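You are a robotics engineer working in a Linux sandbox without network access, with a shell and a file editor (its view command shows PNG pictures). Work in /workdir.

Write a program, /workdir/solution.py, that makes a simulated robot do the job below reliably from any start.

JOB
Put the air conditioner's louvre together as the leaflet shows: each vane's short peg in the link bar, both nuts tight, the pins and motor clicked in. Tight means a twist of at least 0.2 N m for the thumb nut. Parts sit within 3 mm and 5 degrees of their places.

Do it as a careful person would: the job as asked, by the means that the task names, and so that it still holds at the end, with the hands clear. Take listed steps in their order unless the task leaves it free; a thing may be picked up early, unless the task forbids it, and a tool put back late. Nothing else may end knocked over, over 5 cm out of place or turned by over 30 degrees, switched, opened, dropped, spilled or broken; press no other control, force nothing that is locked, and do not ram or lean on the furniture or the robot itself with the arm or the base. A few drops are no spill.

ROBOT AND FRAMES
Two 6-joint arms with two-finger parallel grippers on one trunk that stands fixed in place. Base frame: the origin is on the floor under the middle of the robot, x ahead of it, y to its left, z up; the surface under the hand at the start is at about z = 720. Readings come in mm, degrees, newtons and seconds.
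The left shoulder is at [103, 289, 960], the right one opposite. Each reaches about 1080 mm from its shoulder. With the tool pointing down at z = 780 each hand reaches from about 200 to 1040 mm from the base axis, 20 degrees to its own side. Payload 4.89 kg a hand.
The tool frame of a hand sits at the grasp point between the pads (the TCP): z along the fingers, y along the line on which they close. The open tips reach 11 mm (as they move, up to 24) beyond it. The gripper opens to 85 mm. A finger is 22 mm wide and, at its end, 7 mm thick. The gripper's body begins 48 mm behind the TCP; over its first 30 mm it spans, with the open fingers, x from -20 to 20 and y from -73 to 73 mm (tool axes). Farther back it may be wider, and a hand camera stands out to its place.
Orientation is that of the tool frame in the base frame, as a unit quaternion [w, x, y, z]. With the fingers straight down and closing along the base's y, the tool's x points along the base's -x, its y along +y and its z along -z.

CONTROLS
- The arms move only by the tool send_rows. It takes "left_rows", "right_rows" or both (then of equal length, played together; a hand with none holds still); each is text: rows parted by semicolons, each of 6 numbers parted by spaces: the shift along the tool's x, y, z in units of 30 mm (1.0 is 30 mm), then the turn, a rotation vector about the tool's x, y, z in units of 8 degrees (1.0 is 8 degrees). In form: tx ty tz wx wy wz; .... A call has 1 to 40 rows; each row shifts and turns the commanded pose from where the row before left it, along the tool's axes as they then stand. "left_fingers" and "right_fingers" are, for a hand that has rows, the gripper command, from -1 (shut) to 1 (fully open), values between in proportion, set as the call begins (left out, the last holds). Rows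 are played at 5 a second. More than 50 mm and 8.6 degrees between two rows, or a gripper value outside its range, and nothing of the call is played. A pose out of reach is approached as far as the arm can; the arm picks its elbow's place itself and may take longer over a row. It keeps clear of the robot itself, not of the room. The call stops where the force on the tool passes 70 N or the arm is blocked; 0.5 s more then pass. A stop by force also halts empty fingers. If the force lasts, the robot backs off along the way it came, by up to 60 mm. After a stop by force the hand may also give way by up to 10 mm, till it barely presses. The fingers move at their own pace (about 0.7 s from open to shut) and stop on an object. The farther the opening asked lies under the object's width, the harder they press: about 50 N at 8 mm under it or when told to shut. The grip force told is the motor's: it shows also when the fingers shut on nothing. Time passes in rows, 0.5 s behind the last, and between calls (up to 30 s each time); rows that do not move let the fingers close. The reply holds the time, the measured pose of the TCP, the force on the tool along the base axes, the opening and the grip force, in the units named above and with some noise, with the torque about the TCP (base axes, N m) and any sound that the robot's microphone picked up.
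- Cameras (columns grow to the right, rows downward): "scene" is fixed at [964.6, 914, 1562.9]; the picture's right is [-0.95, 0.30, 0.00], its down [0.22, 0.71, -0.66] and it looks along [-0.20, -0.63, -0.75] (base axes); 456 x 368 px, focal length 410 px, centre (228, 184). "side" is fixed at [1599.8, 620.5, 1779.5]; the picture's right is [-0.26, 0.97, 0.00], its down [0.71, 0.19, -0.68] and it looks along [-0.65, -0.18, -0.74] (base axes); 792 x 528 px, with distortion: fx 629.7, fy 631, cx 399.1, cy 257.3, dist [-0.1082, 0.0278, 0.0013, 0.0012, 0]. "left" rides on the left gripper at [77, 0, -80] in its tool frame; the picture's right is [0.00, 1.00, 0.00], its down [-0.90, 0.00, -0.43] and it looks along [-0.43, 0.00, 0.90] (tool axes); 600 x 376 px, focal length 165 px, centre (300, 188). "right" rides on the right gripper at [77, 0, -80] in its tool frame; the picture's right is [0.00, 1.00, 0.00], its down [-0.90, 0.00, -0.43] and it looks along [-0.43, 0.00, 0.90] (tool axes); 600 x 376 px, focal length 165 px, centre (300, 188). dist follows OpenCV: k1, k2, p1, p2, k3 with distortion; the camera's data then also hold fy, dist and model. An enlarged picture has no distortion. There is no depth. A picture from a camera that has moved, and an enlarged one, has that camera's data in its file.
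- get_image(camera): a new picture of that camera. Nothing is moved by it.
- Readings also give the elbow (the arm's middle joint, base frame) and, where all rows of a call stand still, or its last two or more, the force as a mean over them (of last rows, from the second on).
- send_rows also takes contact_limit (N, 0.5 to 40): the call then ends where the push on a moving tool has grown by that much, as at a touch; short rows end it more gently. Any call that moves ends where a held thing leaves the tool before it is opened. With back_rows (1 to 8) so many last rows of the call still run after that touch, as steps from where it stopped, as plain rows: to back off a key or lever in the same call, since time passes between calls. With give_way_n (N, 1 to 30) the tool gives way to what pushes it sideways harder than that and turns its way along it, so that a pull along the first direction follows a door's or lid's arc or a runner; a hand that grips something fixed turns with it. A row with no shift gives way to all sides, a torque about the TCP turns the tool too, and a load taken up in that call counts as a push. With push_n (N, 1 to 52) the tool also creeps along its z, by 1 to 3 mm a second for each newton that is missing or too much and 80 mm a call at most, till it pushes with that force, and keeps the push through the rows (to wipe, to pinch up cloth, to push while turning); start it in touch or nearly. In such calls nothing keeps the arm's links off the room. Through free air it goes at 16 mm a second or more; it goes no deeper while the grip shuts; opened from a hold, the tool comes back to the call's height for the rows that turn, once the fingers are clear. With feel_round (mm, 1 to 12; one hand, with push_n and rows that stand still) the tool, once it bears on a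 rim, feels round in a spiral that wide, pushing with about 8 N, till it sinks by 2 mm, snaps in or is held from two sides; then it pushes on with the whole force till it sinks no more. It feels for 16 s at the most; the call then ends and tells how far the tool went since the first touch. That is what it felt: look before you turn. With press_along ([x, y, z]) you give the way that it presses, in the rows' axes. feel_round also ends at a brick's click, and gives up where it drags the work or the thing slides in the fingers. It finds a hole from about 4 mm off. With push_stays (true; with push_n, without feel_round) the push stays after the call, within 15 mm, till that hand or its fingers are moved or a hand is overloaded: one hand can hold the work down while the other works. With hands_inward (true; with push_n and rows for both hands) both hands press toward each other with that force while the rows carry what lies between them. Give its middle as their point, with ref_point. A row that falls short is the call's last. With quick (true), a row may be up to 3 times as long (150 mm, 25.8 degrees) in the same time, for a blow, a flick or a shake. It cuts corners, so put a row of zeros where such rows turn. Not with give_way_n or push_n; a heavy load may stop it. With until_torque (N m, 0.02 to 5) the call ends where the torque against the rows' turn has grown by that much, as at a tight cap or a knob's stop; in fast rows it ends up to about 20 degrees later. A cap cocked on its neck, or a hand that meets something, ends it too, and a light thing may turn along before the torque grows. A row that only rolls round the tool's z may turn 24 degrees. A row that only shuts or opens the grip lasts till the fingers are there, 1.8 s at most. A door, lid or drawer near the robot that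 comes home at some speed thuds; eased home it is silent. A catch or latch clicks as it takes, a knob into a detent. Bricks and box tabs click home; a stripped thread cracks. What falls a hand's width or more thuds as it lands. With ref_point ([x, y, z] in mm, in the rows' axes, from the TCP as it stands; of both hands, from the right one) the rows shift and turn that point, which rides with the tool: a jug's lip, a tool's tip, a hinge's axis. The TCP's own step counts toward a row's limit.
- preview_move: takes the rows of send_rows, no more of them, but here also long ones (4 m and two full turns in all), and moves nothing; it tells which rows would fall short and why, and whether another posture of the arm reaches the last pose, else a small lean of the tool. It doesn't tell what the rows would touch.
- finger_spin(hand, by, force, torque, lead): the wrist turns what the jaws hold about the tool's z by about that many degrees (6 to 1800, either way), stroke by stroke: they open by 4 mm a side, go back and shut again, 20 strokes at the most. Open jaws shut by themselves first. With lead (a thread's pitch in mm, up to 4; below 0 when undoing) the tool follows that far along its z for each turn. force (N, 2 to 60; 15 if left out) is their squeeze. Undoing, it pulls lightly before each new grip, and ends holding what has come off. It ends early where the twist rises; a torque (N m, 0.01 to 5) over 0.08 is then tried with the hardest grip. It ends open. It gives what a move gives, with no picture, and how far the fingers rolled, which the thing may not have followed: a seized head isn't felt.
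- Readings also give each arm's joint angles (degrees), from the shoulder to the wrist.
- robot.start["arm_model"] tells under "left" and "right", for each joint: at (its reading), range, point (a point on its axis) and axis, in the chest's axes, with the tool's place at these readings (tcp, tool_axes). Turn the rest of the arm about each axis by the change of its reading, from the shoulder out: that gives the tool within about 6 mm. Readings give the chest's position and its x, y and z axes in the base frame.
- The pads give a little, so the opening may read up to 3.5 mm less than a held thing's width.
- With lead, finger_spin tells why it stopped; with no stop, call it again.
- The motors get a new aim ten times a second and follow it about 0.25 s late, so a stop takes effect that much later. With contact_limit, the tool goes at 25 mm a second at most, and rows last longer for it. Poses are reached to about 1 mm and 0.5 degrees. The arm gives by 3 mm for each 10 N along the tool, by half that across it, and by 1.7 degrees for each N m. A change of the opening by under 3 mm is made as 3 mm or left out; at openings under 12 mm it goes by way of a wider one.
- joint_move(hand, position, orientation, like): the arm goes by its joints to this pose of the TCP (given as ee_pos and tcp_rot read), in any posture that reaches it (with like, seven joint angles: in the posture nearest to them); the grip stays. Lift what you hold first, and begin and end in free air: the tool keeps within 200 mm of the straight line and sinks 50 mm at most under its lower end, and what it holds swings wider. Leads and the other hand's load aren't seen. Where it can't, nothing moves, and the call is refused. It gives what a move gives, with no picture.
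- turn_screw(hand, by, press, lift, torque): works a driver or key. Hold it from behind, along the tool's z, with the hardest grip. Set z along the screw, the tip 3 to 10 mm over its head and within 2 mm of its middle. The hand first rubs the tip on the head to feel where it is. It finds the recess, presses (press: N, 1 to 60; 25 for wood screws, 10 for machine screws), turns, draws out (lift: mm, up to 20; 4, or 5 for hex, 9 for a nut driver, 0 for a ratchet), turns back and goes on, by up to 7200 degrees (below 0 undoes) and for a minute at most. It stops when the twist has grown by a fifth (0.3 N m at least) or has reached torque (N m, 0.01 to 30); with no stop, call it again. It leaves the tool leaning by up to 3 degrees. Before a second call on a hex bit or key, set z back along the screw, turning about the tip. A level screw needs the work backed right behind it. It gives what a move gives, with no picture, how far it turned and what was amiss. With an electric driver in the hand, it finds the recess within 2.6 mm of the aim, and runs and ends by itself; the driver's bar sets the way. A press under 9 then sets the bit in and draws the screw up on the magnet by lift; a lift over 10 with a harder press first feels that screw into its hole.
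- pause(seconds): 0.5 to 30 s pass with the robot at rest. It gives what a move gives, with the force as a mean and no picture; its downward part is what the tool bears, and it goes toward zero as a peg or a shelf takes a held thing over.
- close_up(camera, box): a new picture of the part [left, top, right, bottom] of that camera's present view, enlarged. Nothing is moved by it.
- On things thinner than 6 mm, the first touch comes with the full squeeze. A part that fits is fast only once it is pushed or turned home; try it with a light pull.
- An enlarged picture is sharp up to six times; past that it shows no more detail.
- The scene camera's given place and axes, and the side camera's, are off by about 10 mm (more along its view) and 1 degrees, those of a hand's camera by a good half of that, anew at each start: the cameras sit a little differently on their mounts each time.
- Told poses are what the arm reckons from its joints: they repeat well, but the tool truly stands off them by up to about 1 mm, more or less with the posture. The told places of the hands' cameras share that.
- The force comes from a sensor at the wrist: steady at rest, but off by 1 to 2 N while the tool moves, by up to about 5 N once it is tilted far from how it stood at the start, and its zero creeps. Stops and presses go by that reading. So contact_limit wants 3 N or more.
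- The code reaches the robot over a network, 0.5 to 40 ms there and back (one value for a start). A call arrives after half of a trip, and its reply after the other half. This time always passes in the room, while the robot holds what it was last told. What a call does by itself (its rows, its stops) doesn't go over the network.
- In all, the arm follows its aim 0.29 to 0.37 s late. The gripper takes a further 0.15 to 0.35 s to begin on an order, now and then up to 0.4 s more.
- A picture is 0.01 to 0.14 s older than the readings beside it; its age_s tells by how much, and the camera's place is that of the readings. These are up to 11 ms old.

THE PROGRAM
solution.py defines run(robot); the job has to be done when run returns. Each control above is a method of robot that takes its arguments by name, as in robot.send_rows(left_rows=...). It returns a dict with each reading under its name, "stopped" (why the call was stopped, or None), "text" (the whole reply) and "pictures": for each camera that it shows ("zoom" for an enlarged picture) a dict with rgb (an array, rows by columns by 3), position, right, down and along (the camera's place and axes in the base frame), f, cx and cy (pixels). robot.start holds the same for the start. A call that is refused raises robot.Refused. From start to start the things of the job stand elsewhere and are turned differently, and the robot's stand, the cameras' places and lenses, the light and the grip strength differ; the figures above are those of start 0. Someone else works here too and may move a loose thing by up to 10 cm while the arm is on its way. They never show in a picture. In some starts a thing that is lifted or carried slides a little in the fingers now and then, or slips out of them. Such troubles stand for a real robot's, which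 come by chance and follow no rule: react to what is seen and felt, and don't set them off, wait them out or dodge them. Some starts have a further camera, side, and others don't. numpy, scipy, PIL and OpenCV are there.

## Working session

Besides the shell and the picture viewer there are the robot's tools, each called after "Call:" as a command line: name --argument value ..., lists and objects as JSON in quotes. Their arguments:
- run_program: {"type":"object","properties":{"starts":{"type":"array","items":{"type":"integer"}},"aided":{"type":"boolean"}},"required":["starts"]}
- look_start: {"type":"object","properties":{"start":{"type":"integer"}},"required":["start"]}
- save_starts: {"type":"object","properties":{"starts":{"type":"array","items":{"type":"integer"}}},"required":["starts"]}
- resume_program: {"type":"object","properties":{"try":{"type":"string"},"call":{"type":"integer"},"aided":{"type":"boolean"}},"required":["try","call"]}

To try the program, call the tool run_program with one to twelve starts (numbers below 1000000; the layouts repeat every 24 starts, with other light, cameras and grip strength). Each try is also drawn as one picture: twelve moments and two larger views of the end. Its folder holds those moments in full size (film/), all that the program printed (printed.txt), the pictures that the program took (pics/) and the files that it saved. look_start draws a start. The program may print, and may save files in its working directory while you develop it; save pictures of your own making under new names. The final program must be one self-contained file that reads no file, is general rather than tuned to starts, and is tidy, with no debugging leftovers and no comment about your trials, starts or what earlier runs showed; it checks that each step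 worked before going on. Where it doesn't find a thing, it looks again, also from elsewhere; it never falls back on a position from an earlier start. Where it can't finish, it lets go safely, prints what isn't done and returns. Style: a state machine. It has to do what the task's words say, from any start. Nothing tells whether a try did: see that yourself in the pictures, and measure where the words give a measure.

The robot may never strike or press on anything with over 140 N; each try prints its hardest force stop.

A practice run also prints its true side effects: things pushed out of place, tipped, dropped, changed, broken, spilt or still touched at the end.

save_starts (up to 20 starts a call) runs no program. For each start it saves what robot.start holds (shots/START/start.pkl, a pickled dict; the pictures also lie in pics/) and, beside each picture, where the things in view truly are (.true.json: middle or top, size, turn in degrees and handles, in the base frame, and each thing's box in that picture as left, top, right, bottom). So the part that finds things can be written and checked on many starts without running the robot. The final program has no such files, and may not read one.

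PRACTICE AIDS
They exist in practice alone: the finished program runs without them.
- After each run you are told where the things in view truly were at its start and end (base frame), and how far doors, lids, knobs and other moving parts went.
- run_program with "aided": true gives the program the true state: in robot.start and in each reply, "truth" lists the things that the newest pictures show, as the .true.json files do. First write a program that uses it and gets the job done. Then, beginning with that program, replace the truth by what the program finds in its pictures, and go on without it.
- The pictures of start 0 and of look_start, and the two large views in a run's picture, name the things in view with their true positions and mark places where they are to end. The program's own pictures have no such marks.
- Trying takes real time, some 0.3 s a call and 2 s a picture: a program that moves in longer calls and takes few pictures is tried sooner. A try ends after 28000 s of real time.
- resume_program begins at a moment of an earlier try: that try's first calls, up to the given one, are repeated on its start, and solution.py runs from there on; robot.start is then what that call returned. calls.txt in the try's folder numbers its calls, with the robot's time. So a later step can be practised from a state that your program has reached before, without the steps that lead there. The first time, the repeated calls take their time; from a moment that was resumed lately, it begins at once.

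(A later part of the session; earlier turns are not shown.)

```bash
cd /workdir; cat src/35_search.py src/40_arm.py
```

```text
# ---------------------------------------------------------------- finding things on the table

PLAN_LEVEL = TABLE + 16
LOOSE, STANDING = (8, 8, 8, 15, 15, 15), (10, 10, 0.02, 0.05, 0.05, 5)       # how far a pose may be off
DOUBTFUL, SURE = 0.45, 0.7      # shares of a thing's outline that the pictures bear out


def plan_view(views, middle, size, pixel, level=PLAN_LEVEL):
    """The views drawn as one picture from straight above, true to scale at that level; pixel is in mm."""
    height, (columns, rows) = 1e4, (np.array(size) / pixel).astype(int)
    camera = Pose([*middle[:2], level + height], np.diag([1.0, -1.0, -1.0]))
    plan = dict(rgb=np.zeros((rows, columns, 3), np.uint8), f=height / pixel, cx=columns / 2, cy=rows / 2)
    places = View(plan, camera).on_level(np.mgrid[:rows, :columns][::-1].transpose(1, 2, 0), level)
    nearest, source = np.full((rows, columns), np.inf), np.zeros((rows, columns), np.uint8)
    for number, view in enumerate(views, 1):
        coarse = places[::4, ::4]
        shown = view.shows(coarse.reshape(-1, 3)).reshape(coarse.shape[:2]).astype(np.uint8)
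        shown = cv2.resize(cv2.erode(shown, np.ones((3, 3))), (columns, rows), interpolation=cv2.INTER_NEAREST)
        distance = np.where(shown, np.linalg.norm(places - view.camera.p, axis=2), np.inf)
        shrink = pixel * view.f / (view.camera.p[2] - level)
        rgb = cv2.GaussianBlur(view.rgb, (0, 0), max(0.35 * shrink, 0.1))
        better = distance < nearest
        plan["rgb"][better] = cv2.remap(rgb, view.project(places).astype(np.float32), None, cv2.INTER_CUBIC)[better]
        nearest[better], source[better] = distance[better], number
    plan = View(plan, camera)
    plan.valid &= (source > 0) & (cv2.morphologyEx(source, cv2.MORPH_GRADIENT, np.ones((7, 7))) == 0)
    return plan


def paint_map(colours, paint):
    """How well each of the colours fits that paint (0 to 1)."""
    red, green, blue = np.moveaxis(colours, -1, 0)
    measures = ((red - blue) / (red + blue + 20), 0.05), ((red + green + blue) / 3, 25)
    return np.prod([np.clip(np.minimum(measure - low, high - measure) / soft + 0.7, 0, 1)
                    for (measure, soft), (low, high) in zip(measures, paint)], axis=0)


@functools.lru_cache(None)
def template(kind, way):
    """A thing that lies that way, as seen from above and from the middle of its paint.

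    Gives its pose, its edge samples, the directions across them, places on the paint and places just beside it."""
    patch = way.patch or kind.shape
    centre, radius = patch.bounds
    pose = Pose(-way.rotation @ centre, way.rotation)
    eye, steps = pose.local(1e4 * EZ), np.linspace(-radius - 5, radius + 5, 90)
    places = grid(steps, steps, [0])
    on, near, beside = (patch.hides(eye, pose.local(places - 2 * radius * EZ), swell) for swell in (-0.8, 2, 5))
    samples, across, _ = kind.shape.visible_outline(eye)
    pose = pose.shifted(-np.median(pose(samples)[:, 2]) * EZ)
    return (pose, evenly(pose(samples), 90), evenly(across @ pose.R.T, 90),
            evenly(places[on], 23), evenly(places[beside & ~near], 23))


def likely_poses(kind, plan, most):
    """The poses at which the plan looks most like a thing of that kind."""
    centre, radius = kind.shape.bounds
    pixel = (plan.camera.p[2] - PLAN_LEVEL) / plan.f
    tolerance = int(np.ceil((0.8 + radius / 70) / pixel))
    margin = int((radius + 25) / pixel)
    edges = [np.int16(layer) - cv2.blur(layer, (int(20 / pixel),) * 2) for layer in plan.edge_maps(tolerance)]
    paints = list({way.paint for way in kind.ways})
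    maps = np.pad(edges + [np.int16(255 * paint_map(plan.smooth, paint) * plan.valid) for paint in paints],
                  ((0, 0), (margin,) * 2, (margin,) * 2))
    strides = np.array([1, maps.shape[2], maps[0].size])

    def mean_at(seeds, places, layers):
        offsets = np.round(places[:, :2] * [1, -1] / pixel) @ strides[:2] + layers * strides[2]
        return maps.take(offsets.astype(int)[:, None] + seeds).sum(0, dtype=np.int16) / (255 * len(places))

    found = []
    for way in kind.ways:
        paint = DIRECTIONS + paints.index(way.paint)
        seeds = np.argwhere(cv2.blur(maps[paint], (3, 3))[::tolerance, ::tolerance] > 100) @ strides[1::-1] * tolerance
        for yaw in np.arange(0, way.period, np.degrees(1.5 * tolerance * pixel / radius)):
            turned = Pose(R=turn(EZ, yaw))
            pose, *places = template(kind, way)
            samples, across, on, beside = map(turned, places)
            layers = plan.layers(across)
            hopeful = seeds[mean_at(seeds, on[::3], paint) > 0.45]
            hopeful = hopeful[mean_at(hopeful, samples[::7], layers[::7]) > 0.05]
            scores = (mean_at(hopeful, samples, layers) * mean_at(hopeful, on, paint)
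                      * (1 - 0.6 * mean_at(hopeful, beside, paint)))
            found += [(scores[i], hopeful[i], turned, pose) for i in np.argsort(-scores)[:4 * most] if scores[i] > 0.03]
    poses = []
    for score, seed, turned, pose in sorted(found, key=lambda entry: -entry[0])[:100 * most]:
        pose = turned.shifted(plan.on_level(np.array(divmod(seed, strides[1])[::-1]) - margin, PLAN_LEVEL)) @ pose
        near = [other for other in poses if np.linalg.norm((pose(centre) - other(centre))[:2]) < 8 + 0.2 * radius]
        if len(near) < 4 and all(np.trace(pose.R.T @ other.R) < 2.7 for other in near):
            poses.append(pose)
            if len(poses) == most:
                break
    return poses


def settle(kind, rough, views):
    """The thing that the views show at about that pose in the plan; its height and tilt are still unknown."""
    shape = kind.shape
    middle, radius = rough(shape.bounds[0]), shape.bounds[1]
    views = [view for view in views if view.shows(rough(evenly(shape.balls[:, :3], 20))).any()]
    if not views:
        return Thing(kind, rough, 0.0)
    sight = min(([*middle[:2], PLAN_LEVEL] - view.camera.p for view in views), key=np.linalg.norm)
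    rises = np.arange(0, 27 if kind.loose else 1, 2.0) - height_over_table(placed(shape.balls, rough))
    aside = np.arange(-1, 2) * (0.5 + radius / 80) if kind.loose else np.arange(-14, 15, 2.0)
    shifts = (np.outer(rises, sight / sight[2])[:, None] + grid(aside, aside, [0])).reshape(-1, 3)
    axes = axes_from(EZ, np.cross(EZ, rough.z if abs(rough.z[2]) < 0.9 else rough.x))
    options = []
    for tip in Rotation.from_rotvec(kind.wobble @ axes.T, degrees=True).as_matrix():
        pose = Pose(middle + tip @ (rough.p - middle), tip @ rough.R)
        scores = sum(view.agreement(shape, pose, shifts, 2) for view in views)
        options.append((scores.max(), pose.shifted(shifts[scores.argmax()])))
    return refit(kind, max(options, key=lambda option: option[0])[1], views)


def painted(kind, pose, views):
    """How well the views show the thing's paint where it should be (0 to 1)."""
    way = max(kind.ways, key=lambda way: way.rotation[2] @ pose.R[2])
    places = pose(evenly((way.patch or kind.shape).balls[:, :3], 40))
    pixels = [np.round(view.project(places[view.shows(places, (kind.shape, pose))])).astype(int) for view in views]
    colours = np.vstack([view.smooth[spots[:, 1], spots[:, 0]] for view, spots in zip(views, pixels)])
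    return float(np.mean(paint_map(colours, way.paint))) if len(colours) else 0.0


def refit(kind, rough, views):
    """The thing that the views show within a few mm of that pose, or of one that looks like it."""
    reaches = np.array([1.5, 1.2, 1, 0.8, 0.6, 0.5, 0.4]) * (1 + min(kind.shape.bounds[1], 100 if kind.loose else 200) / 70)
    for _ in range(4 if kind.lookalikes else 1):
        pose, edges = fit(kind.shape, rough, views, reaches, LOOSE if kind.loose else STANDING)
        start, rough = rough, likeliest(kind.shape, [pose] + [pose @ other for other in kind.lookalikes], views)
        if max(start.gap_to(rough)) < 0.4 or edges < 0.25:
            break
    sunk = height_over_table(placed(kind.shape.balls, pose)) < -6
    return Thing(kind, pose, 0.0 if sunk else edges * min(1.0, 0.3 + painted(kind, pose, views)))


def shoved(thing, views):
    """The thing where the views show it, if it has been shoved by up to 120 mm and 40 degrees."""
    shifts, options = grid(range(-120, 121, 4), range(-120, 121, 4), [0]), []
    for yaw in range(-40, 41, 2):
        pose = Pose(thing.pose.p, turn(EZ, yaw) @ thing.pose.R)
        scores = sum(view.agreement(thing.kind.shape, pose, shifts, 3) for view in views)
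        options.append((scores.max(), pose.shifted(shifts[scores.argmax()])))
    starts = [thing.pose] + [pose for _, pose in sorted(options, key=lambda option: -option[0])[:4]]
    return max((refit(thing.kind, start, views) for start in starts), key=lambda option: option.support)


def overlap(thing, other, eye):
    """The share of the thing that lies in the other one, or in line with it as seen from the eye."""
    shape, pose = other.body
    places = thing.pose(evenly(thing.kind.shape.balls[:, :3], 40))
    return shape.hides(pose.local(eye), pose.local(places + 50 * unit(places - eye)), 2.0).mean()


def distinct(guesses, views):
    """The guesses that are borne out and are not another reading of a surer one; the surest first."""
    def evidence(thing):
        balls = placed(thing.kind.shape.balls, thing.pose)
        footprint = (np.linalg.norm(balls[:, :2] - thing.middle[:2], axis=1) + balls[:, 3]).max()
        return thing.support * footprint ** 0.3

    things = []
    for thing in sorted(guesses, key=evidence, reverse=True):
        eyes = [thing.middle + 1e4 * EZ]
        if thing.support < SURE:
            eyes += sorted((view.camera.p for view in views), key=lambda eye: np.linalg.norm(eye - thing.middle))[:2]
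        rivals = [other for other in things if 0.4 < other.kind.shape.bounds[1] / thing.kind.shape.bounds[1] < 2.5]
        if thing.support > DOUBTFUL and all(overlap(thing, other, eye) < 0.6 for other in rivals for eye in eyes):
            things.append(thing)
    return things


def guesses(kinds, plan, views):
    """What the pictures may show; kinds maps each kind to the number of poses that are tried for it."""
    return [settle(kind, pose, views) for kind, most in kinds.items() for pose in likely_poses(kind, plan, most)]


# ---------------------------------------------------------------- hands and arms

OPEN = 85.0
PAD_WIDTH, PAD_LENGTH, PAD_THICKNESS, PAD_SKIN = 21.8, 37.3, 6.75, 1.65
CAMERA_MOUNT = Pose([76.7, 0, -79.7], Rotation.from_rotvec([-19.95, -19.95, 88.38], degrees=True).as_matrix())
CAMERA_SIZE, CAMERA_FOCUS, SHARPEST_ZOOM = np.array([600, 376]), 165.2, 6.0

UPPER_ARM, FOREARM, WRIST_OFFSET, WRIST_LINK, TOOL_LENGTH = 425.0, 392.0, 134.0, 100.0, 242.0
RIGHT_BASE = np.array([60.0, -420.0, 960.0])
JOINT_RANGES = np.array([[-100, 115], [-60, 110], [10, 160], [-60, 265], [12, 165], [-172, 172]], float)


def fingertip(width):
    """How far the tips reach beyond the TCP at this opening; the fingers swing on 57 mm links."""
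    return np.sqrt(57.15 ** 2 - (width / 2 - 5.7) ** 2) - 32.35


@functools.lru_cache(None)
def hand_shape(width):
    """The gripper at an opening: its solids, and the edges of the pads that its own camera sees."""
    hand, tip, side = Shape(grain=2.5), fingertip(width), PAD_WIDTH / 2
    root = tip - PAD_LENGTH
    for sign in (-1, 1):
        inner, skin, outer = sign * (width / 2 + np.array([0, PAD_SKIN, PAD_THICKNESS]))
        for x, near, far, back, front in ((side, 0, PAD_THICKNESS, root, tip), (7, 3, 13.5, root, tip - 5.5),
                                          (14, 0.5, 34, root - 21, root - 1)):
            ys = sorted(sign * (width / 2 + np.array([near, far])))
            hand.solid([-x, ys[0], back], [x, ys[1], front])
        ys = sorted(sign * np.array([width / 4 + 3, max(62, width / 2 + 32)]))
        hand.solid([-20, ys[0], -85], [20, ys[1], root - 19])
        hand.line([side, skin, root + 1], [side, skin, tip - 5], EX, EX, 2, -sign * EY)
        hand.line([side, outer, root + 1], [side, outer, tip - 5], EX, EX, 2)
        hand.line([-side, inner, root + 1], [-side, inner, tip - 5], -sign * EY, -sign * EY, 2, sign * EY)
        hand.line([5 - side, inner, tip], [side - 5, inner, tip], EZ, -sign * EY, 1, sign * EY)
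        hand.line([side, skin + sign / 2, root], [side, outer - sign / 2, root], EX, EX, 0.7, -EZ)
    hand.solid([-18, -30, -90], [18, 30, -48])
    hand.solid([-42, -42, -175], [42, 42, -88])
    hand.solid([-64, -18, -122], [-32, 18, -63])
    hand.solid([40, -10, -126], [80, 10, -100])
    hand.solid([84, -18, -116], [104, 18, -72])
    hand.solid([64, -18, -116], [90, 18, -90])
    return hand


@functools.lru_cache(None)
def hand_balls(width, margin=0.0):
    """Balls that fill the gripper, and points round its pads when these are that much wider and longer."""
    side, tip = PAD_WIDTH / 2 + margin, fingertip(width) + margin
    ys = np.outer([-1, 1], [width / 2, width / 2 + PAD_THICKNESS]).ravel()
    points = np.vstack([grid([-side, side], ys, np.arange(tip, tip - PAD_LENGTH, -2.5), [0]),
                        grid(np.linspace(-side, side, 10), ys, [tip], [0])])
    return np.vstack([hand_shape(width).balls, points])


def viewpoint(target, camera_bearing, distance, lean=0.0, above_axis=12.0):
    """The tool pose whose camera sees the target from that distance, well above the fingers.

    The line of sight is lean degrees off the vertical, pointing toward the camera's bearing."""
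    across = heading(camera_bearing - 90)
    sight = turn(across, lean) @ -EZ
    along = turn(across, -above_axis) @ sight
    camera = Pose(target - distance * sight, axes_from(along, np.cross(along, across)))
    return camera @ CAMERA_MOUNT.inverse()


class Arm:
    """One arm with its gripper and camera. The left arm is the mirror image of the right one."""

    def __init__(self, robot, name, readings):
        self.robot, self.name, self.readings = robot, name, readings
        self.mirror = np.array([1.0, -1.0 if name == "left" else 1.0, 1.0])
        self.base = RIGHT_BASE * self.mirror
        self.mount, self.is_calibrated = CAMERA_MOUNT, False
        self.aim = self.pose                    # the commanded pose, from which the next rows start
        self.asked = OPEN                       # the commanded opening
        self.load, self.grasp = None, None      # the held part's kind, and how it is held
        self.has_heard_snap = False

    # readings

    def read(self, key):
        return np.array(self.readings[f"{self.name}_{key}"], float)

    @property
    def pose(self):
        return Pose(self.read("ee_pos"), Rotation.from_quat(np.roll(self.read("tcp_rot"), -1)).as_matrix())

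    @property
    def joints(self):
        return np.delete(self.read("joint angles"), 2)

    @property
    def width(self):
        return float(self.read("grip_width"))

    @property
    def is_holding(self):
        return self.width > self.asked + 1.5

    @property
    def hand(self):
        return hand_shape(round(self.width * 2) / 2)

    @property
    def load_pose(self):
        return self.pose @ self.grasp.pose.inverse()

    # kinematics

    def solve(self, pose):
        """The joint angles that give this tool pose with the elbow up, or None."""
        x, z = pose.x * self.mirror, pose.z * self.mirror
        wrist = pose.p * self.mirror - RIGHT_BASE - TOOL_LENGTH * z
        radius = np.hypot(*wrist[:2])
        if radius < 2 * WRIST_OFFSET:
            return None
        swing = np.arctan2(wrist[1], wrist[0]) - np.arcsin(WRIST_OFFSET / radius)
        cos, sin = np.cos(swing), np.sin(swing)
        ahead, aside = z[0] * cos + z[1] * sin, z[1] * cos - z[0] * sin
        pitch = np.arctan2(-ahead, -z[2])
        out = wrist[0] * cos + wrist[1] * sin - WRIST_LINK * np.cos(pitch)
        up = wrist[2] + WRIST_LINK * np.sin(pitch)
        bend = (out ** 2 + up ** 2 - UPPER_ARM ** 2 - FOREARM ** 2) / (2 * UPPER_ARM * FOREARM)
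        if abs(bend) > 1:
            return None
        elbow = np.arccos(bend)
        shoulder = np.arctan2(out, up) - np.arctan2(FOREARM * np.sin(elbow), UPPER_ARM + FOREARM * bend)
        inward = np.array([-cos * np.cos(pitch), -sin * np.cos(pitch), np.sin(pitch)])
        roll = np.arctan2(z @ np.cross(inward, x), x @ inward)
        joints = np.degrees([swing, shoulder, elbow, shoulder + elbow - pitch, np.arccos(np.clip(aside, -1, 1)), roll])
        return joints if np.all((joints > JOINT_RANGES[:, 0]) & (joints < JOINT_RANGES[:, 1])) else None

    def reaches(self, pose, back):
        """Whether the tool gets to that pose, and to where it is when shifted by back."""
        joints = [self.solve(pose), self.solve(pose.shifted(back))]
        return all(angles is not None for angles in joints) and np.abs(joints[0] - joints[1]).max() < 60

    def posture(self, joints):
        """The tool's pose at these joint angles, and balls along the links."""
        swing, shoulder, elbow, wrist_bend, wrist_turn, roll = joints
        ahead, aside = heading(swing), heading(swing + 90)
        upper, fore, link = (ahead * np.sin(a) + EZ * np.cos(a) for a in
                             np.radians([shoulder, shoulder + elbow, shoulder + elbow - wrist_bend + 90]))
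        at_elbow = RIGHT_BASE + UPPER_ARM * upper
        at_forearm = at_elbow + FOREARM * fore
        at_bend = at_forearm + WRIST_OFFSET * aside
        wrist = at_bend + WRIST_LINK * link
        z = turn(link, -wrist_turn) @ aside
        x = turn(z, roll) @ -link
        links = ((at_elbow, at_elbow + 140 * aside, 65), (at_elbow, at_forearm, 50),
                 (at_forearm - 20 * aside, at_bend, 46), (at_bend - 15 * link, wrist, 46),
                 (wrist - 15 * z, wrist + 90 * z, 44))
        balls = [[*(a + (b - a) * share) * self.mirror, radius] for a, b, radius in links
                 for share in np.linspace(0, 1, int(np.linalg.norm(b - a) / radius) + 2)]
        x, z = x * self.mirror, z * self.mirror
        return Pose(wrist * self.mirror + TOOL_LENGTH * z, np.column_stack([x, np.cross(z, x), z])), np.array(balls)

    def balls(self, joints, width=None, loaded=True):
        """Balls that fill the links, the hand and its load."""
        pose, links = self.posture(joints)
        groups = [links, placed((self.hand if width is None else hand_shape(width)).balls, pose)]
        if loaded and self.load:
            groups.append(placed(self.load.shape.balls, pose @ self.grasp.pose.inverse()))
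        return np.vstack(groups)

    # calls

    def call(self, control, **arguments):
        reply = getattr(self.robot, control)(**arguments)
        if "clock" in reply:
            self.readings.update(reply)
            self.has_heard_snap |= "snap" in reply["text"]
        return reply

    def send(self, twists, width=None, **options):
        """Plays twists (mm, radians) as rows; gives why the robot stopped early, or None."""
        rows = [" ".join(f"{v:.5f}" for v in twist / np.repeat([30, np.radians(8)], 3)) for twist in twists]
        if width is not None:
            self.asked = float(np.clip(width, 0, OPEN))
            options[f"{self.name}_fingers"] = 2 * self.asked / OPEN - 1
        for first in range(0, len(rows), 40):
            stopped = self.call("send_rows", **{f"{self.name}_rows": ";".join(rows[first:first + 40])},
                                **options)["stopped"]
            if stopped:
                return stopped
        return None

    def follow(self, poses, rest=0, **options):
        """Plays the poses as rows. The arm stands a little off its aim at random, so the aim is averaged."""
        poses = [self.aim, *poses]
        stopped = self.send([a.twist_to(b) for a, b in zip(poses, poses[1:])] + [np.zeros(6)] * rest, **options)
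        lost = stopped or max(poses[-1].gap_to(self.pose)) > 1.8
        self.aim = self.pose if lost else poses[-1].toward(self.pose, 0.25)
        return stopped

    def straight(self, goal, step=ROW_SHIFT, **options):
        distance, angle = self.aim.gap_to(goal)
        count = int(max(distance / step, angle / ROW_TURN)) + 1
        return self.follow([self.aim.toward(goal, (i + 1) / count) for i in range(count)], **options)

    def shift(self, by, step=ROW_SHIFT, **options):
        return self.straight(self.aim.shifted(by), step, **options)

    def arrive(self, goal, step=25.0):
        """Goes straight to the goal through free air, and makes sure that it is there."""
        for _ in range(3):
            stopped = self.straight(goal, step, rest=1)
            if stopped:
                raise Setback(f"the {self.name} hand was held up: {stopped}")
            if self.pose.gap_to(goal)[0] < 1.2:
                return
        if self.pose.gap_to(goal)[0] > 2:
            raise Setback(f"the {self.name} hand falls short")

    def feel_toward(self, goal, step=3.0, limit=TOUCH):
        """Goes gently toward the goal till the hand touches something; gives the distance that is left."""
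        return self.pose.gap_to(goal)[0] if self.straight(goal, step, contact_limit=limit) else 0.0

    def press(self, force, twists, **options):
        """Plays the twists while the tool pushes along its z with that force."""
        self.send(twists, push_n=force, **options)
        self.aim = self.pose

    def unwind(self):
        """Rolls the wrist back to the middle of its range."""
        self.aim = self.pose
        angles = np.linspace(0, -self.joints[5] * self.mirror[1], 24)[1:]
        self.follow([self.aim @ Pose(R=turn(EZ, angle)) for angle in angles], rest=1)

    def grip(self, width):
        self.send([np.zeros(6)] * 4, width=width)

    # pictures

    def take_picture(self, box, screens=()):
        picture = self.call("close_up", camera=self.name, box=[float(v) for v in box])["pictures"]["zoom"]
        told = axes_from(picture["along"], picture["down"])
        tool = Pose(self.pose.p, told @ CAMERA_MOUNT.R.T)
        return View(picture, tool @ self.mount, tool, [(self.hand, tool), *screens])

    def look_at(self, points, screens=()):
        """A picture that is enlarged as far as it still shows all these points."""
        seen = (self.pose @ self.mount).local(points)
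        pixels = np.clip(CAMERA_SIZE / 2 + CAMERA_FOCUS * seen[:, :2] / np.maximum(seen[:, 2:], 1), 0, CAMERA_SIZE)
        half = CAMERA_SIZE / 2 * max((np.ptp(pixels, axis=0) / CAMERA_SIZE).max(), 1 / SHARPEST_ZOOM)
        middle = np.clip((pixels.min(0) + pixels.max(0)) / 2, half, CAMERA_SIZE - half)
        return self.take_picture(np.clip([middle - half, middle + half], 0, CAMERA_SIZE).ravel(), screens)

    def calibrate(self):
        """Finds how the camera truly sits on the hand from pictures of the open fingers."""
        views = [self.take_picture(box) for box in ([170, 190, 270, 310], [330, 190, 430, 310])]
        for view in views:
            view.camera, view.screens = Pose(), []
        hand, nominal = hand_shape(OPEN + 0.2), CAMERA_MOUNT.inverse()
        shifts = grid(np.arange(-15, 15.1, 0.75), np.arange(-15, 15.1, 0.75), np.arange(-24, 24.1, 1.5))
        scores = sum(view.agreement(hand, nominal, shifts, 2) for view in views)
        tool, quality = fit(hand, nominal.shifted(shifts[scores.argmax()]), views,
                            (1, 1, 0.7, 0.7, 0.5, 0.4, 0.3, 0.3, 0.3), (30, 30, 30, 4, 4, 4))
        self.mount, self.is_calibrated = tool.inverse(), quality > SURE
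```

```bash
cd /workdir; cat src/45_grasps.py src/50_planning.py src/55_cell.py
```

```text
# ---------------------------------------------------------------- ways to hold a part

class Grip:
    """A stretch of a part that the pads can close on.

    It runs from low to high along the z axis of the pose at, and is gripped across that pose's y axis,
    or from any side if it is round. The cost tells how much less sure it is than the part's best grip."""

    def __init__(self, low, high, width, is_round=True, cost=0.0, at=Pose()):
        self.low, self.high, self.width, self.is_round, self.cost, self.at = low, high, width, is_round, cost, at


def end_to_end(low, high):
    """The grip on both ends of a round part that reaches from low to high along its z axis."""
    return Grip(-1, 1, high - low, False, 10, Pose([0, 0, (low + high) / 2], turn(EX, 90)))


ON_BLADE = Pose([0, sum(BLADE) / 2, 0])
BLADE_WIDTH = BLADE[1] - BLADE[0]
LENGTHWISE = turn(EY, 90)

# The first grip of each part is the one by which it is fitted.
GRIPS = {
    VANE: [Grip(84, 111, BLADE_WIDTH, False, 4, ON_BLADE), Grip(111, 122, 14.9), Grip(-13.7, 0, 6.8, cost=4),
           Grip(12, 37, BLADE_WIDTH, False, 2, ON_BLADE), Grip(44, 69, BLADE_WIDTH, False, 3, ON_BLADE)],
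    PIN: [Grip(0, 12, 14.0), Grip(-16.5, 0, 5.8), end_to_end(-SHANK, 12)],
    MOTOR: [Grip(0, 19, 28.0), Grip(-16.5, 0, 5.8, cost=2), end_to_end(-SHANK, 19)],
    NUT: [Grip(8, 20, 27.4), Grip(0, 8, 15.8), end_to_end(0, 20)],
    LINK: [Grip(4, 17.5, 41.6, False, 0, Pose(R=turn(EZ, 90))),
           *(Grip(x - 12, x + 12, 12.0, False, 8, Pose([0, 0, -3], LENGTHWISE)) for x in (-50, 50))],
    RAIL: [Grip(x - 12, x + 12, 34.0, False, abs(x) / 5, Pose([0, 0, 6], LENGTHWISE)) for x in (0, -40, 40)],
}
MARGINS = (6.5, 3.5, 2.0)   # how far from the part each open finger passes: with room, and in tight places
BACK_OFF = 50.0             # the straight way to and from a grasp
STEEPEST_LEAN = 55.0


class Grasp:
    """The tool's pose in the frame of a part that it holds by one of its grips."""

    def __init__(self, grip, pose, cost=0.0):
        self.grip, self.width, self.pose, self.cost = grip, grip.width, pose, cost

    tips = property(lambda self: self.pose(fingertip(self.width) * EZ))

    def flipped(self):
        return Grasp(self.grip, self.pose @ Pose(R=turn(EZ, 180)), self.cost)

    def fits(self, kind):
        """Whether the pads touch the part only where they are meant to."""
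        return gap_to_shapes(hand_balls(self.width + 1.2, 1.5), [(kind.shape, self.pose.inverse())], 1) > 0.1


@functools.lru_cache(None)
def pad_places(grip, slant):
    """Where the tool can stand when it is slant degrees off the grip's axis: its axes, and places and costs, best first."""
    axes = turn(EY, slant) @ np.diag([-1.0, 1, -1])
    middle, length = (grip.low + grip.high) / 2 * EZ, grip.high - grip.low
    line = np.outer(np.linspace(-0.5, 0.5, 21) * length, axes[2])
    deepest = length / 2 - 1.7 if slant % 180 == 0 else 14
    offsets = grid(np.arange(-13.5, 14, 1.5), [0], np.arange(deepest, -6, -1.0))        # of the middle of the tips
    on_pad = line - offsets[:, None]
    inside = np.minimum(PAD_WIDTH / 2 - np.abs(on_pad[..., 0]), -on_pad[..., 2])
    shares = np.clip((inside - 1) / 3, 0, 1).mean(1)
    costs = grip.cost + 14 * (1 - shares) + 0.1 * np.abs(offsets[:, 0]) + 0.15 * np.abs(offsets[:, 2] - 9)
    order = [i for i in np.argsort(costs) if shares[i] > 0.25]
    return axes, middle + (offsets[order] - fingertip(grip.width) * EZ) @ axes.T, costs[order]


@functools.lru_cache(None)
def finger_ends(width):
    """A few points round the ends of the fingers, shut to that width and just open: a quick stand-in for them."""
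    shut, open_ = (fingertip(opening) for opening in (width, width + 2 * MARGINS[-1]))
    along, side = np.linspace(-1, 1, 4) * PAD_WIDTH / 2, width / 2 + MARGINS[-1]
    points = np.vstack([grid(along, [width / 2], [shut], [0]), grid(along, [side + PAD_THICKNESS], [open_, open_ - 6], [0]),
                        grid([-6, 6], [side + 13], [open_ - 7, open_ - 13], [0])])
    return np.vstack([points, points * [1, -1, 1, 1]])


def grasps_on(kind, grip, slant, side, bodies=(), extra=0.0):
    """The grasps with that slant and from that side of the grip's axis (degrees round it), best first.

    The ends of the fingers keep clear of the bodies, whose poses are given in the part's frame."""
    at = grip.at @ Pose(R=turn(EZ, side))
    axes, places, costs = pad_places(grip, slant)
    axes, places = at.R @ axes, at(places)
    ends = placed(finger_ends(grip.width), Pose(R=axes)) + np.pad(places, ((0, 0), (0, 1)))[:, None]
    clear = gaps_to_shapes(ends.reshape(-1, 4), bodies, 1).reshape(ends.shape[:2]).min(1, initial=1) > 0.5
    grasps = (Grasp(grip, Pose(place, axes), cost + extra) for place, cost in zip(places[clear], costs[clear]))
    return (grasp for grasp in grasps if grasp.fits(kind))


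@functools.lru_cache(None)
def standard_grasps(kind):
    """A choice of grasps for a part in free air, best first."""
    grasps = []
    for grip, slant in itertools.product(GRIPS[kind], (0, 45, 90, 135, 180)):
        for side in range(0, 360 if slant % 180 else 180, 30 if grip.is_round else 180):
            grasp = next(grasps_on(kind, grip, slant, side), None)
            grasps += [grasp, grasp.flipped()] if grasp and grasp.cost < grip.cost + 10 else []
    return sorted(grasps, key=lambda grasp: grasp.cost)


def is_for_fitting(kind, grasp):
    """Whether the tool holds the part from straight above, by its first grip."""
    return grasp.grip is GRIPS[kind][0] and angle_between(grasp.pose.z, -EZ) < 12


def pick_grasps(thing, bodies):
    """For each way for the tool to come from above, the best few grasps between the bodies."""
    bodies = [(shape, thing.pose.inverse() @ pose) for shape, pose in bodies]
    for grip in GRIPS[thing.kind]:
        up = (thing.pose @ grip.at).R[2]
        sides = (0, 180)
        if grip.is_round:
            sides = bearing(up) + (np.arange(0, 360, 15) if abs(up[2]) > 0.85 else np.array([0, -12, 12, -25, 25]))
        for slant, side in itertools.product(range(0, 181, 15), sides):
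            axes = thing.pose.R @ grip.at.R @ turn(EZ, side) @ turn(EY, slant)
            lean, roll = angle_between(axes[:, 2], EZ), abs(angle_between(axes[:, 1], EZ) - 90)
            if lean < STEEPEST_LEAN and (slant % 180 or (side - sides[0]) % 360 < 179):
                grasps = grasps_on(thing.kind, grip, slant, side, bodies, 0.12 * lean + 0.2 * roll)
                grasps = list(itertools.islice(grasps, 12))
                yield from [grasps] if grasps else []


def hands_gap(giving, taking):
    """The least gap between two hands while one takes a part from the other."""
    gaps = []
    for moving, still in ((taking, giving), (giving, taking)):
        body = [(hand_shape(round(still.width)), still.pose)]
        width = round(moving.width)
        for opening, back in ((width, 0), *((width + 2 * MARGINS[0], back) for back in (0, 20, BACK_OFF))):
            gaps.append(gap_to_shapes(placed(hand_balls(opening), moving.pose.shifted(-back * moving.pose.z)), body, 10))
            if gaps[-1] < 0:
                return gaps[-1]
    return min(gaps)


def next_grasps(kind, grasp, passes, lasts):
    """The grasps by which the other hand can take the part over, so that so many passes end in one of the lasts."""
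    for least, most in ((4, np.inf), (1.5, 4)):
        for taking in standard_grasps(kind) if passes > 1 and lasts else lasts:
            if least < hands_gap(grasp, taking) <= most:
                if passes == 1 or any(next_grasps(kind, taking, passes - 1, lasts)):
                    yield taking


# ---------------------------------------------------------------- ways through the room

ROOM = 25.0     # the gap that is kept on the way


def sweep(arm, start, end):
    """Joint angles from start to end, a row apart."""
    if np.abs(end - start).max() < 0.01:
        return []
    poses = [arm.posture(joints)[0] for joints in np.linspace(start, end, 7)]
    pace = max((np.array(a.gap_to(b)) / [ROW_SHIFT, ROW_TURN]).max() for a, b in zip(poses, poses[1:]))
    return list(np.linspace(start, end, int(6.2 * pace) + 2)[1:])


def route(arm, end, clearance):
    """Tool poses that lead to these joint angles, over what stands in the way; None if there is no way."""
    start, raising = arm.joints, np.array([0, -1, 0, -1, 0, 0])
    needed = min(ROOM, clearance(start) - 2, clearance(end) - 2)
    for first, last in sorted(itertools.product((0, 4, 9, 16, 26), repeat=2), key=sum):
        stops = [start, start + first * raising, end + last * raising, end]
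        if all(JOINT_RANGES[3, 0] - 5 < stop[3] for stop in stops):
            way = [joints for a, b in zip(stops, stops[1:]) for joints in sweep(arm, a, b)]
            if all(clearance(joints) >= needed for joints in way):
                return [arm.posture(joints)[0] for joints in way]
    return None


# ---------------------------------------------------------------- the work place

RASTER = ((420, -280), (720, -260), (420, 60), (720, 100), (990, 200), (1000, 560), (720, 470), (440, 420))
PARKED = np.array([-28.0, -19.0, 127.0, 108.0, 90.0])
FURNITURE = Shape(grain=500)
FURNITURE.solid([0, -1500, TABLE - 100], [2000, 1500, TABLE])
FURNITURE.solid([540, -1500, 1410], [2000, 1500, 1500])
BACKGROUND = Shape(grain=100)       # the room that is left to the leaflet, behind the trays
for depth, height in ((60, 110), (110, 200), (160, 270)):
    BACKGROUND.solid([depth, -420, 0], [600, 420, height])


class Cell:
    """The two arms, and what they know of the things on the table."""

    def __init__(self, robot):
        readings = dict(robot.start)
        self.arms = Arm(robot, "left", readings), Arm(robot, "right", readings)
        self.frame, self.trays = None, []
        self.is_frame_lost = False
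        self.parts = []             # the loose parts on the table
        self.steps_done = 0
        self.frame_shift = np.zeros(3)      # how far the robot has slid the frame
        self.surroundings = [(FURNITURE, Pose())]
        self.surveys = 0
        self.tried = []             # poses of the tool that have not worked

    def other(self, arm):
        return self.arms[arm is self.arms[0]]

    def nearest_arm(self, place):
        return min(self.arms, key=lambda arm: np.linalg.norm(place - arm.base))

    def all_of(self, kind):
        return [part for part in self.parts if part.kind is kind]

    def missing(self, kind):
        """How many parts of that kind have to be lying on the table."""
        return [step[0] for step in LEAFLET[self.steps_done:]].count(kind) - [arm.load for arm in self.arms].count(kind)

    def screens(self):
        return [self.frame.body] if self.frame else []

    def bodies(self, without=None):
        things = [thing for thing in (self.frame, *self.trays, *self.parts) if thing and thing is not without]
        return [thing.body for thing in things] + self.surroundings

    def tick_off(self):
        self.steps_done += 1
        self.frame.kind = frame_after(self.steps_done)

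    def tries_near(self, tool):
        """How many failed tries were much like this pose of the tool; one from another side counts for a third."""
        return sum(1 if angle_between(tool.z, other.z) < 10 and abs(tool.y @ other.y) > 0.95 else 1 / 3
                   for other in self.tried if np.linalg.norm(tool.p - other.p) < 20)

    # moving

    def clearance(self, arm, joints, alone=False):
        balls = arm.balls(joints)
        gap = gap_to_shapes(balls, self.bodies())
        other = self.other(arm)
        return gap if alone else min(gap, gap_between(balls, other.balls(other.joints)))

    def go(self, arm, joints, width=None):
        way = route(arm, joints, functools.partial(self.clearance, arm))
        if way is None:
            raise Setback(f"the {arm.name} arm has no clear way")
        stopped = arm.follow(way, 1 if way else 4, width=width)
        if stopped or arm.pose.gap_to(arm.posture(joints)[0])[0] > 8:
            raise Setback(f"the {arm.name} arm did not arrive: {stopped or 'it fell short'}")

    def park(self, arm):
        if np.abs(arm.joints[:5] - PARKED).max() > 3:
            self.go(arm, np.r_[PARKED, np.clip(arm.joints[5], -160, 160)])

    def travel(self, arm, pose, width=None):
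        """Takes the tool to that pose, after getting an empty other hand out of the way."""
        joints = arm.solve(pose)
        if joints is None:
            raise Setback(f"the {arm.name} arm does not reach")
        if self.other(arm).load is None:
            self.park(self.other(arm))
        self.go(arm, joints, width)

    # looking

    def vantage(self, arm, target, distance, earlier=None):
        """A tool pose from which the camera sees the target: from above, or 30 degrees off an earlier view."""
        options = []
        for lean, camera_bearing in itertools.product((-25, -12, 0, 12, 25, 38), range(self.surveys * 7 % 20, 360, 20)):
            pose = viewpoint(target, camera_bearing, distance, lean, 16)
            joints, eye = arm.solve(pose), pose(CAMERA_MOUNT.p)
            if joints is not None:
                cost = abs(lean)
                if earlier:
                    cost = 0.3 * cost + abs(angle_between(eye - target, earlier.camera.p - target) - 30)
                cost += 30 * any(shape.hides(at.local(eye), at.local(target[None] + 30 * EZ), 12)[0]
                                 for shape, at in self.screens())
                options.append((cost + 0.06 * np.abs(joints - arm.joints).max(), joints, pose))
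        for _, joints, pose in sorted(options, key=lambda option: option[0]):
            if self.clearance(arm, joints, alone=True) > ROOM:
                return pose
        raise Setback("there is no place to look from")

    def view_of(self, arm, target, radius, distance, earlier=None):
        self.travel(arm, self.vantage(arm, target, distance, earlier))
        camera = arm.pose @ arm.mount
        return arm.look_at(target + radius * np.array([camera.y, -camera.y]), self.screens())

    def pair_of_views(self, target, radius, distance):
        arm = self.nearest_arm(target)
        first = self.view_of(arm, target, radius, distance)
        return [first, self.view_of(arm, target, radius, distance, first)]

    def find_frame(self):
        """Looks for the frame round the place where it was."""
        self.surveys += 1
        views = self.pair_of_views(self.frame.middle, 240, 400)
        for view in views:
            view.screens[1:] = []
        frame = shoved(self.frame, views)
        if frame.support < DOUBTFUL:
            raise Setback("the frame is not in sight")
        self.frame, self.is_frame_lost = frame, False

    def survey(self):
        """Looks over the whole table, each time from other places."""
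        side = -1 if self.surveys % 3 == 2 and not self.frame else 1
        places = [np.array([x, side * y, PLAN_LEVEL]) + 45 * heading(140 * self.surveys) * min(self.surveys, 1)
                  for x, y in RASTER]
        self.surveys += 1
        self.take_stock([self.view_of(self.nearest_arm(place), place, 225, 400) for place in places], [720, 130 * side])

    def take_stock(self, views, middle, size=(1000, 1250)):
        """Finds the frame, the trays and the loose parts in views of the whole table."""
        for view in views:
            view.screens[1:] = []
        kinds = frame_after(self.steps_done), PARTS_TRAY, VANE_TRAY
        found = guesses(dict.fromkeys(kinds[bool(self.frame):], 5), plan_view(views, middle, size, 2.5), views)
        if self.frame:
            found += [shoved(self.frame, views), *(refit(tray.kind, tray.pose, views) for tray in self.trays)]
        surest = {thing.kind: thing for thing in reversed(distinct(found, views))}
        if len(surest) < len(kinds):
            raise Setback("the frame and its two trays are not all in sight")
        self.frame, *self.trays = (surest[kind] for kind in kinds)
        self.is_frame_lost, self.surroundings[1:] = False, [(BACKGROUND, self.far_side())]
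        for view in views:
            view.screens[1:] = self.screens()
        kinds = {kind: 4 * self.missing(kind) + 4 for kind in PARTS if self.missing(kind)}
        found = guesses(kinds, plan_view(views, middle, size, 1.5), views)
        self.note(distinct(found + [refit(part.kind, part.pose, views) for part in self.parts], views))

    def far_side(self):
        """A pose on the line behind the trays, with x pointing away from the robot."""
        trays = [tray.pose for tray in self.trays]
        middle = (trays[0].p + trays[1].p) / 2
        away = unit(sum(tray.x * np.sign(tray.x @ middle) for tray in trays))
        depth = max((tray.p - middle) @ away for tray in trays) + TRAY_LENGTH / 2
        return Pose(middle + depth * away, axes_from(EZ, np.cross(EZ, away)))

    def note(self, parts):
        """Takes the surest of these as the parts on the table, no more of each kind than there are."""
        self.parts = [part for kind in PARTS for part in [part for part in parts if part.kind is kind][:self.missing(kind)]]

    def inspect(self, target):
        """Looks closely at a place from two sides; gives the parts that are seen whole there."""
        views = self.pair_of_views(target, 100, 270)

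        def shown(thing):
            places = thing.pose(evenly(thing.kind.shape.balls[:, :3], 30))
            return min(view.shows(places, thing.body).mean() for view in views)

        for thing in (self.frame, *self.trays):
            if shown(thing) > 0.25:
                again = refit(thing.kind, thing.pose, views)
                thing.pose = again.pose if again.support > DOUBTFUL else thing.pose
        kinds = {kind: 2 * self.missing(kind) + 2 for kind in PARTS if self.missing(kind)}
        found = [part for view in views for part in guesses(kinds, plan_view([view], target, [280, 280], 0.8), views)]
        found += [refit(part.kind, part.pose, views) for part in self.parts if shown(part) > 0.3]
        whole = [part for part in found if shown(part) > 0.7]
        for part in found:
            part.support *= 1 if part in whole else 0.7
        self.note(distinct(found + [part for part in self.parts if shown(part) <= 0.7], views))
        return [part for part in whole if part in self.parts]
```

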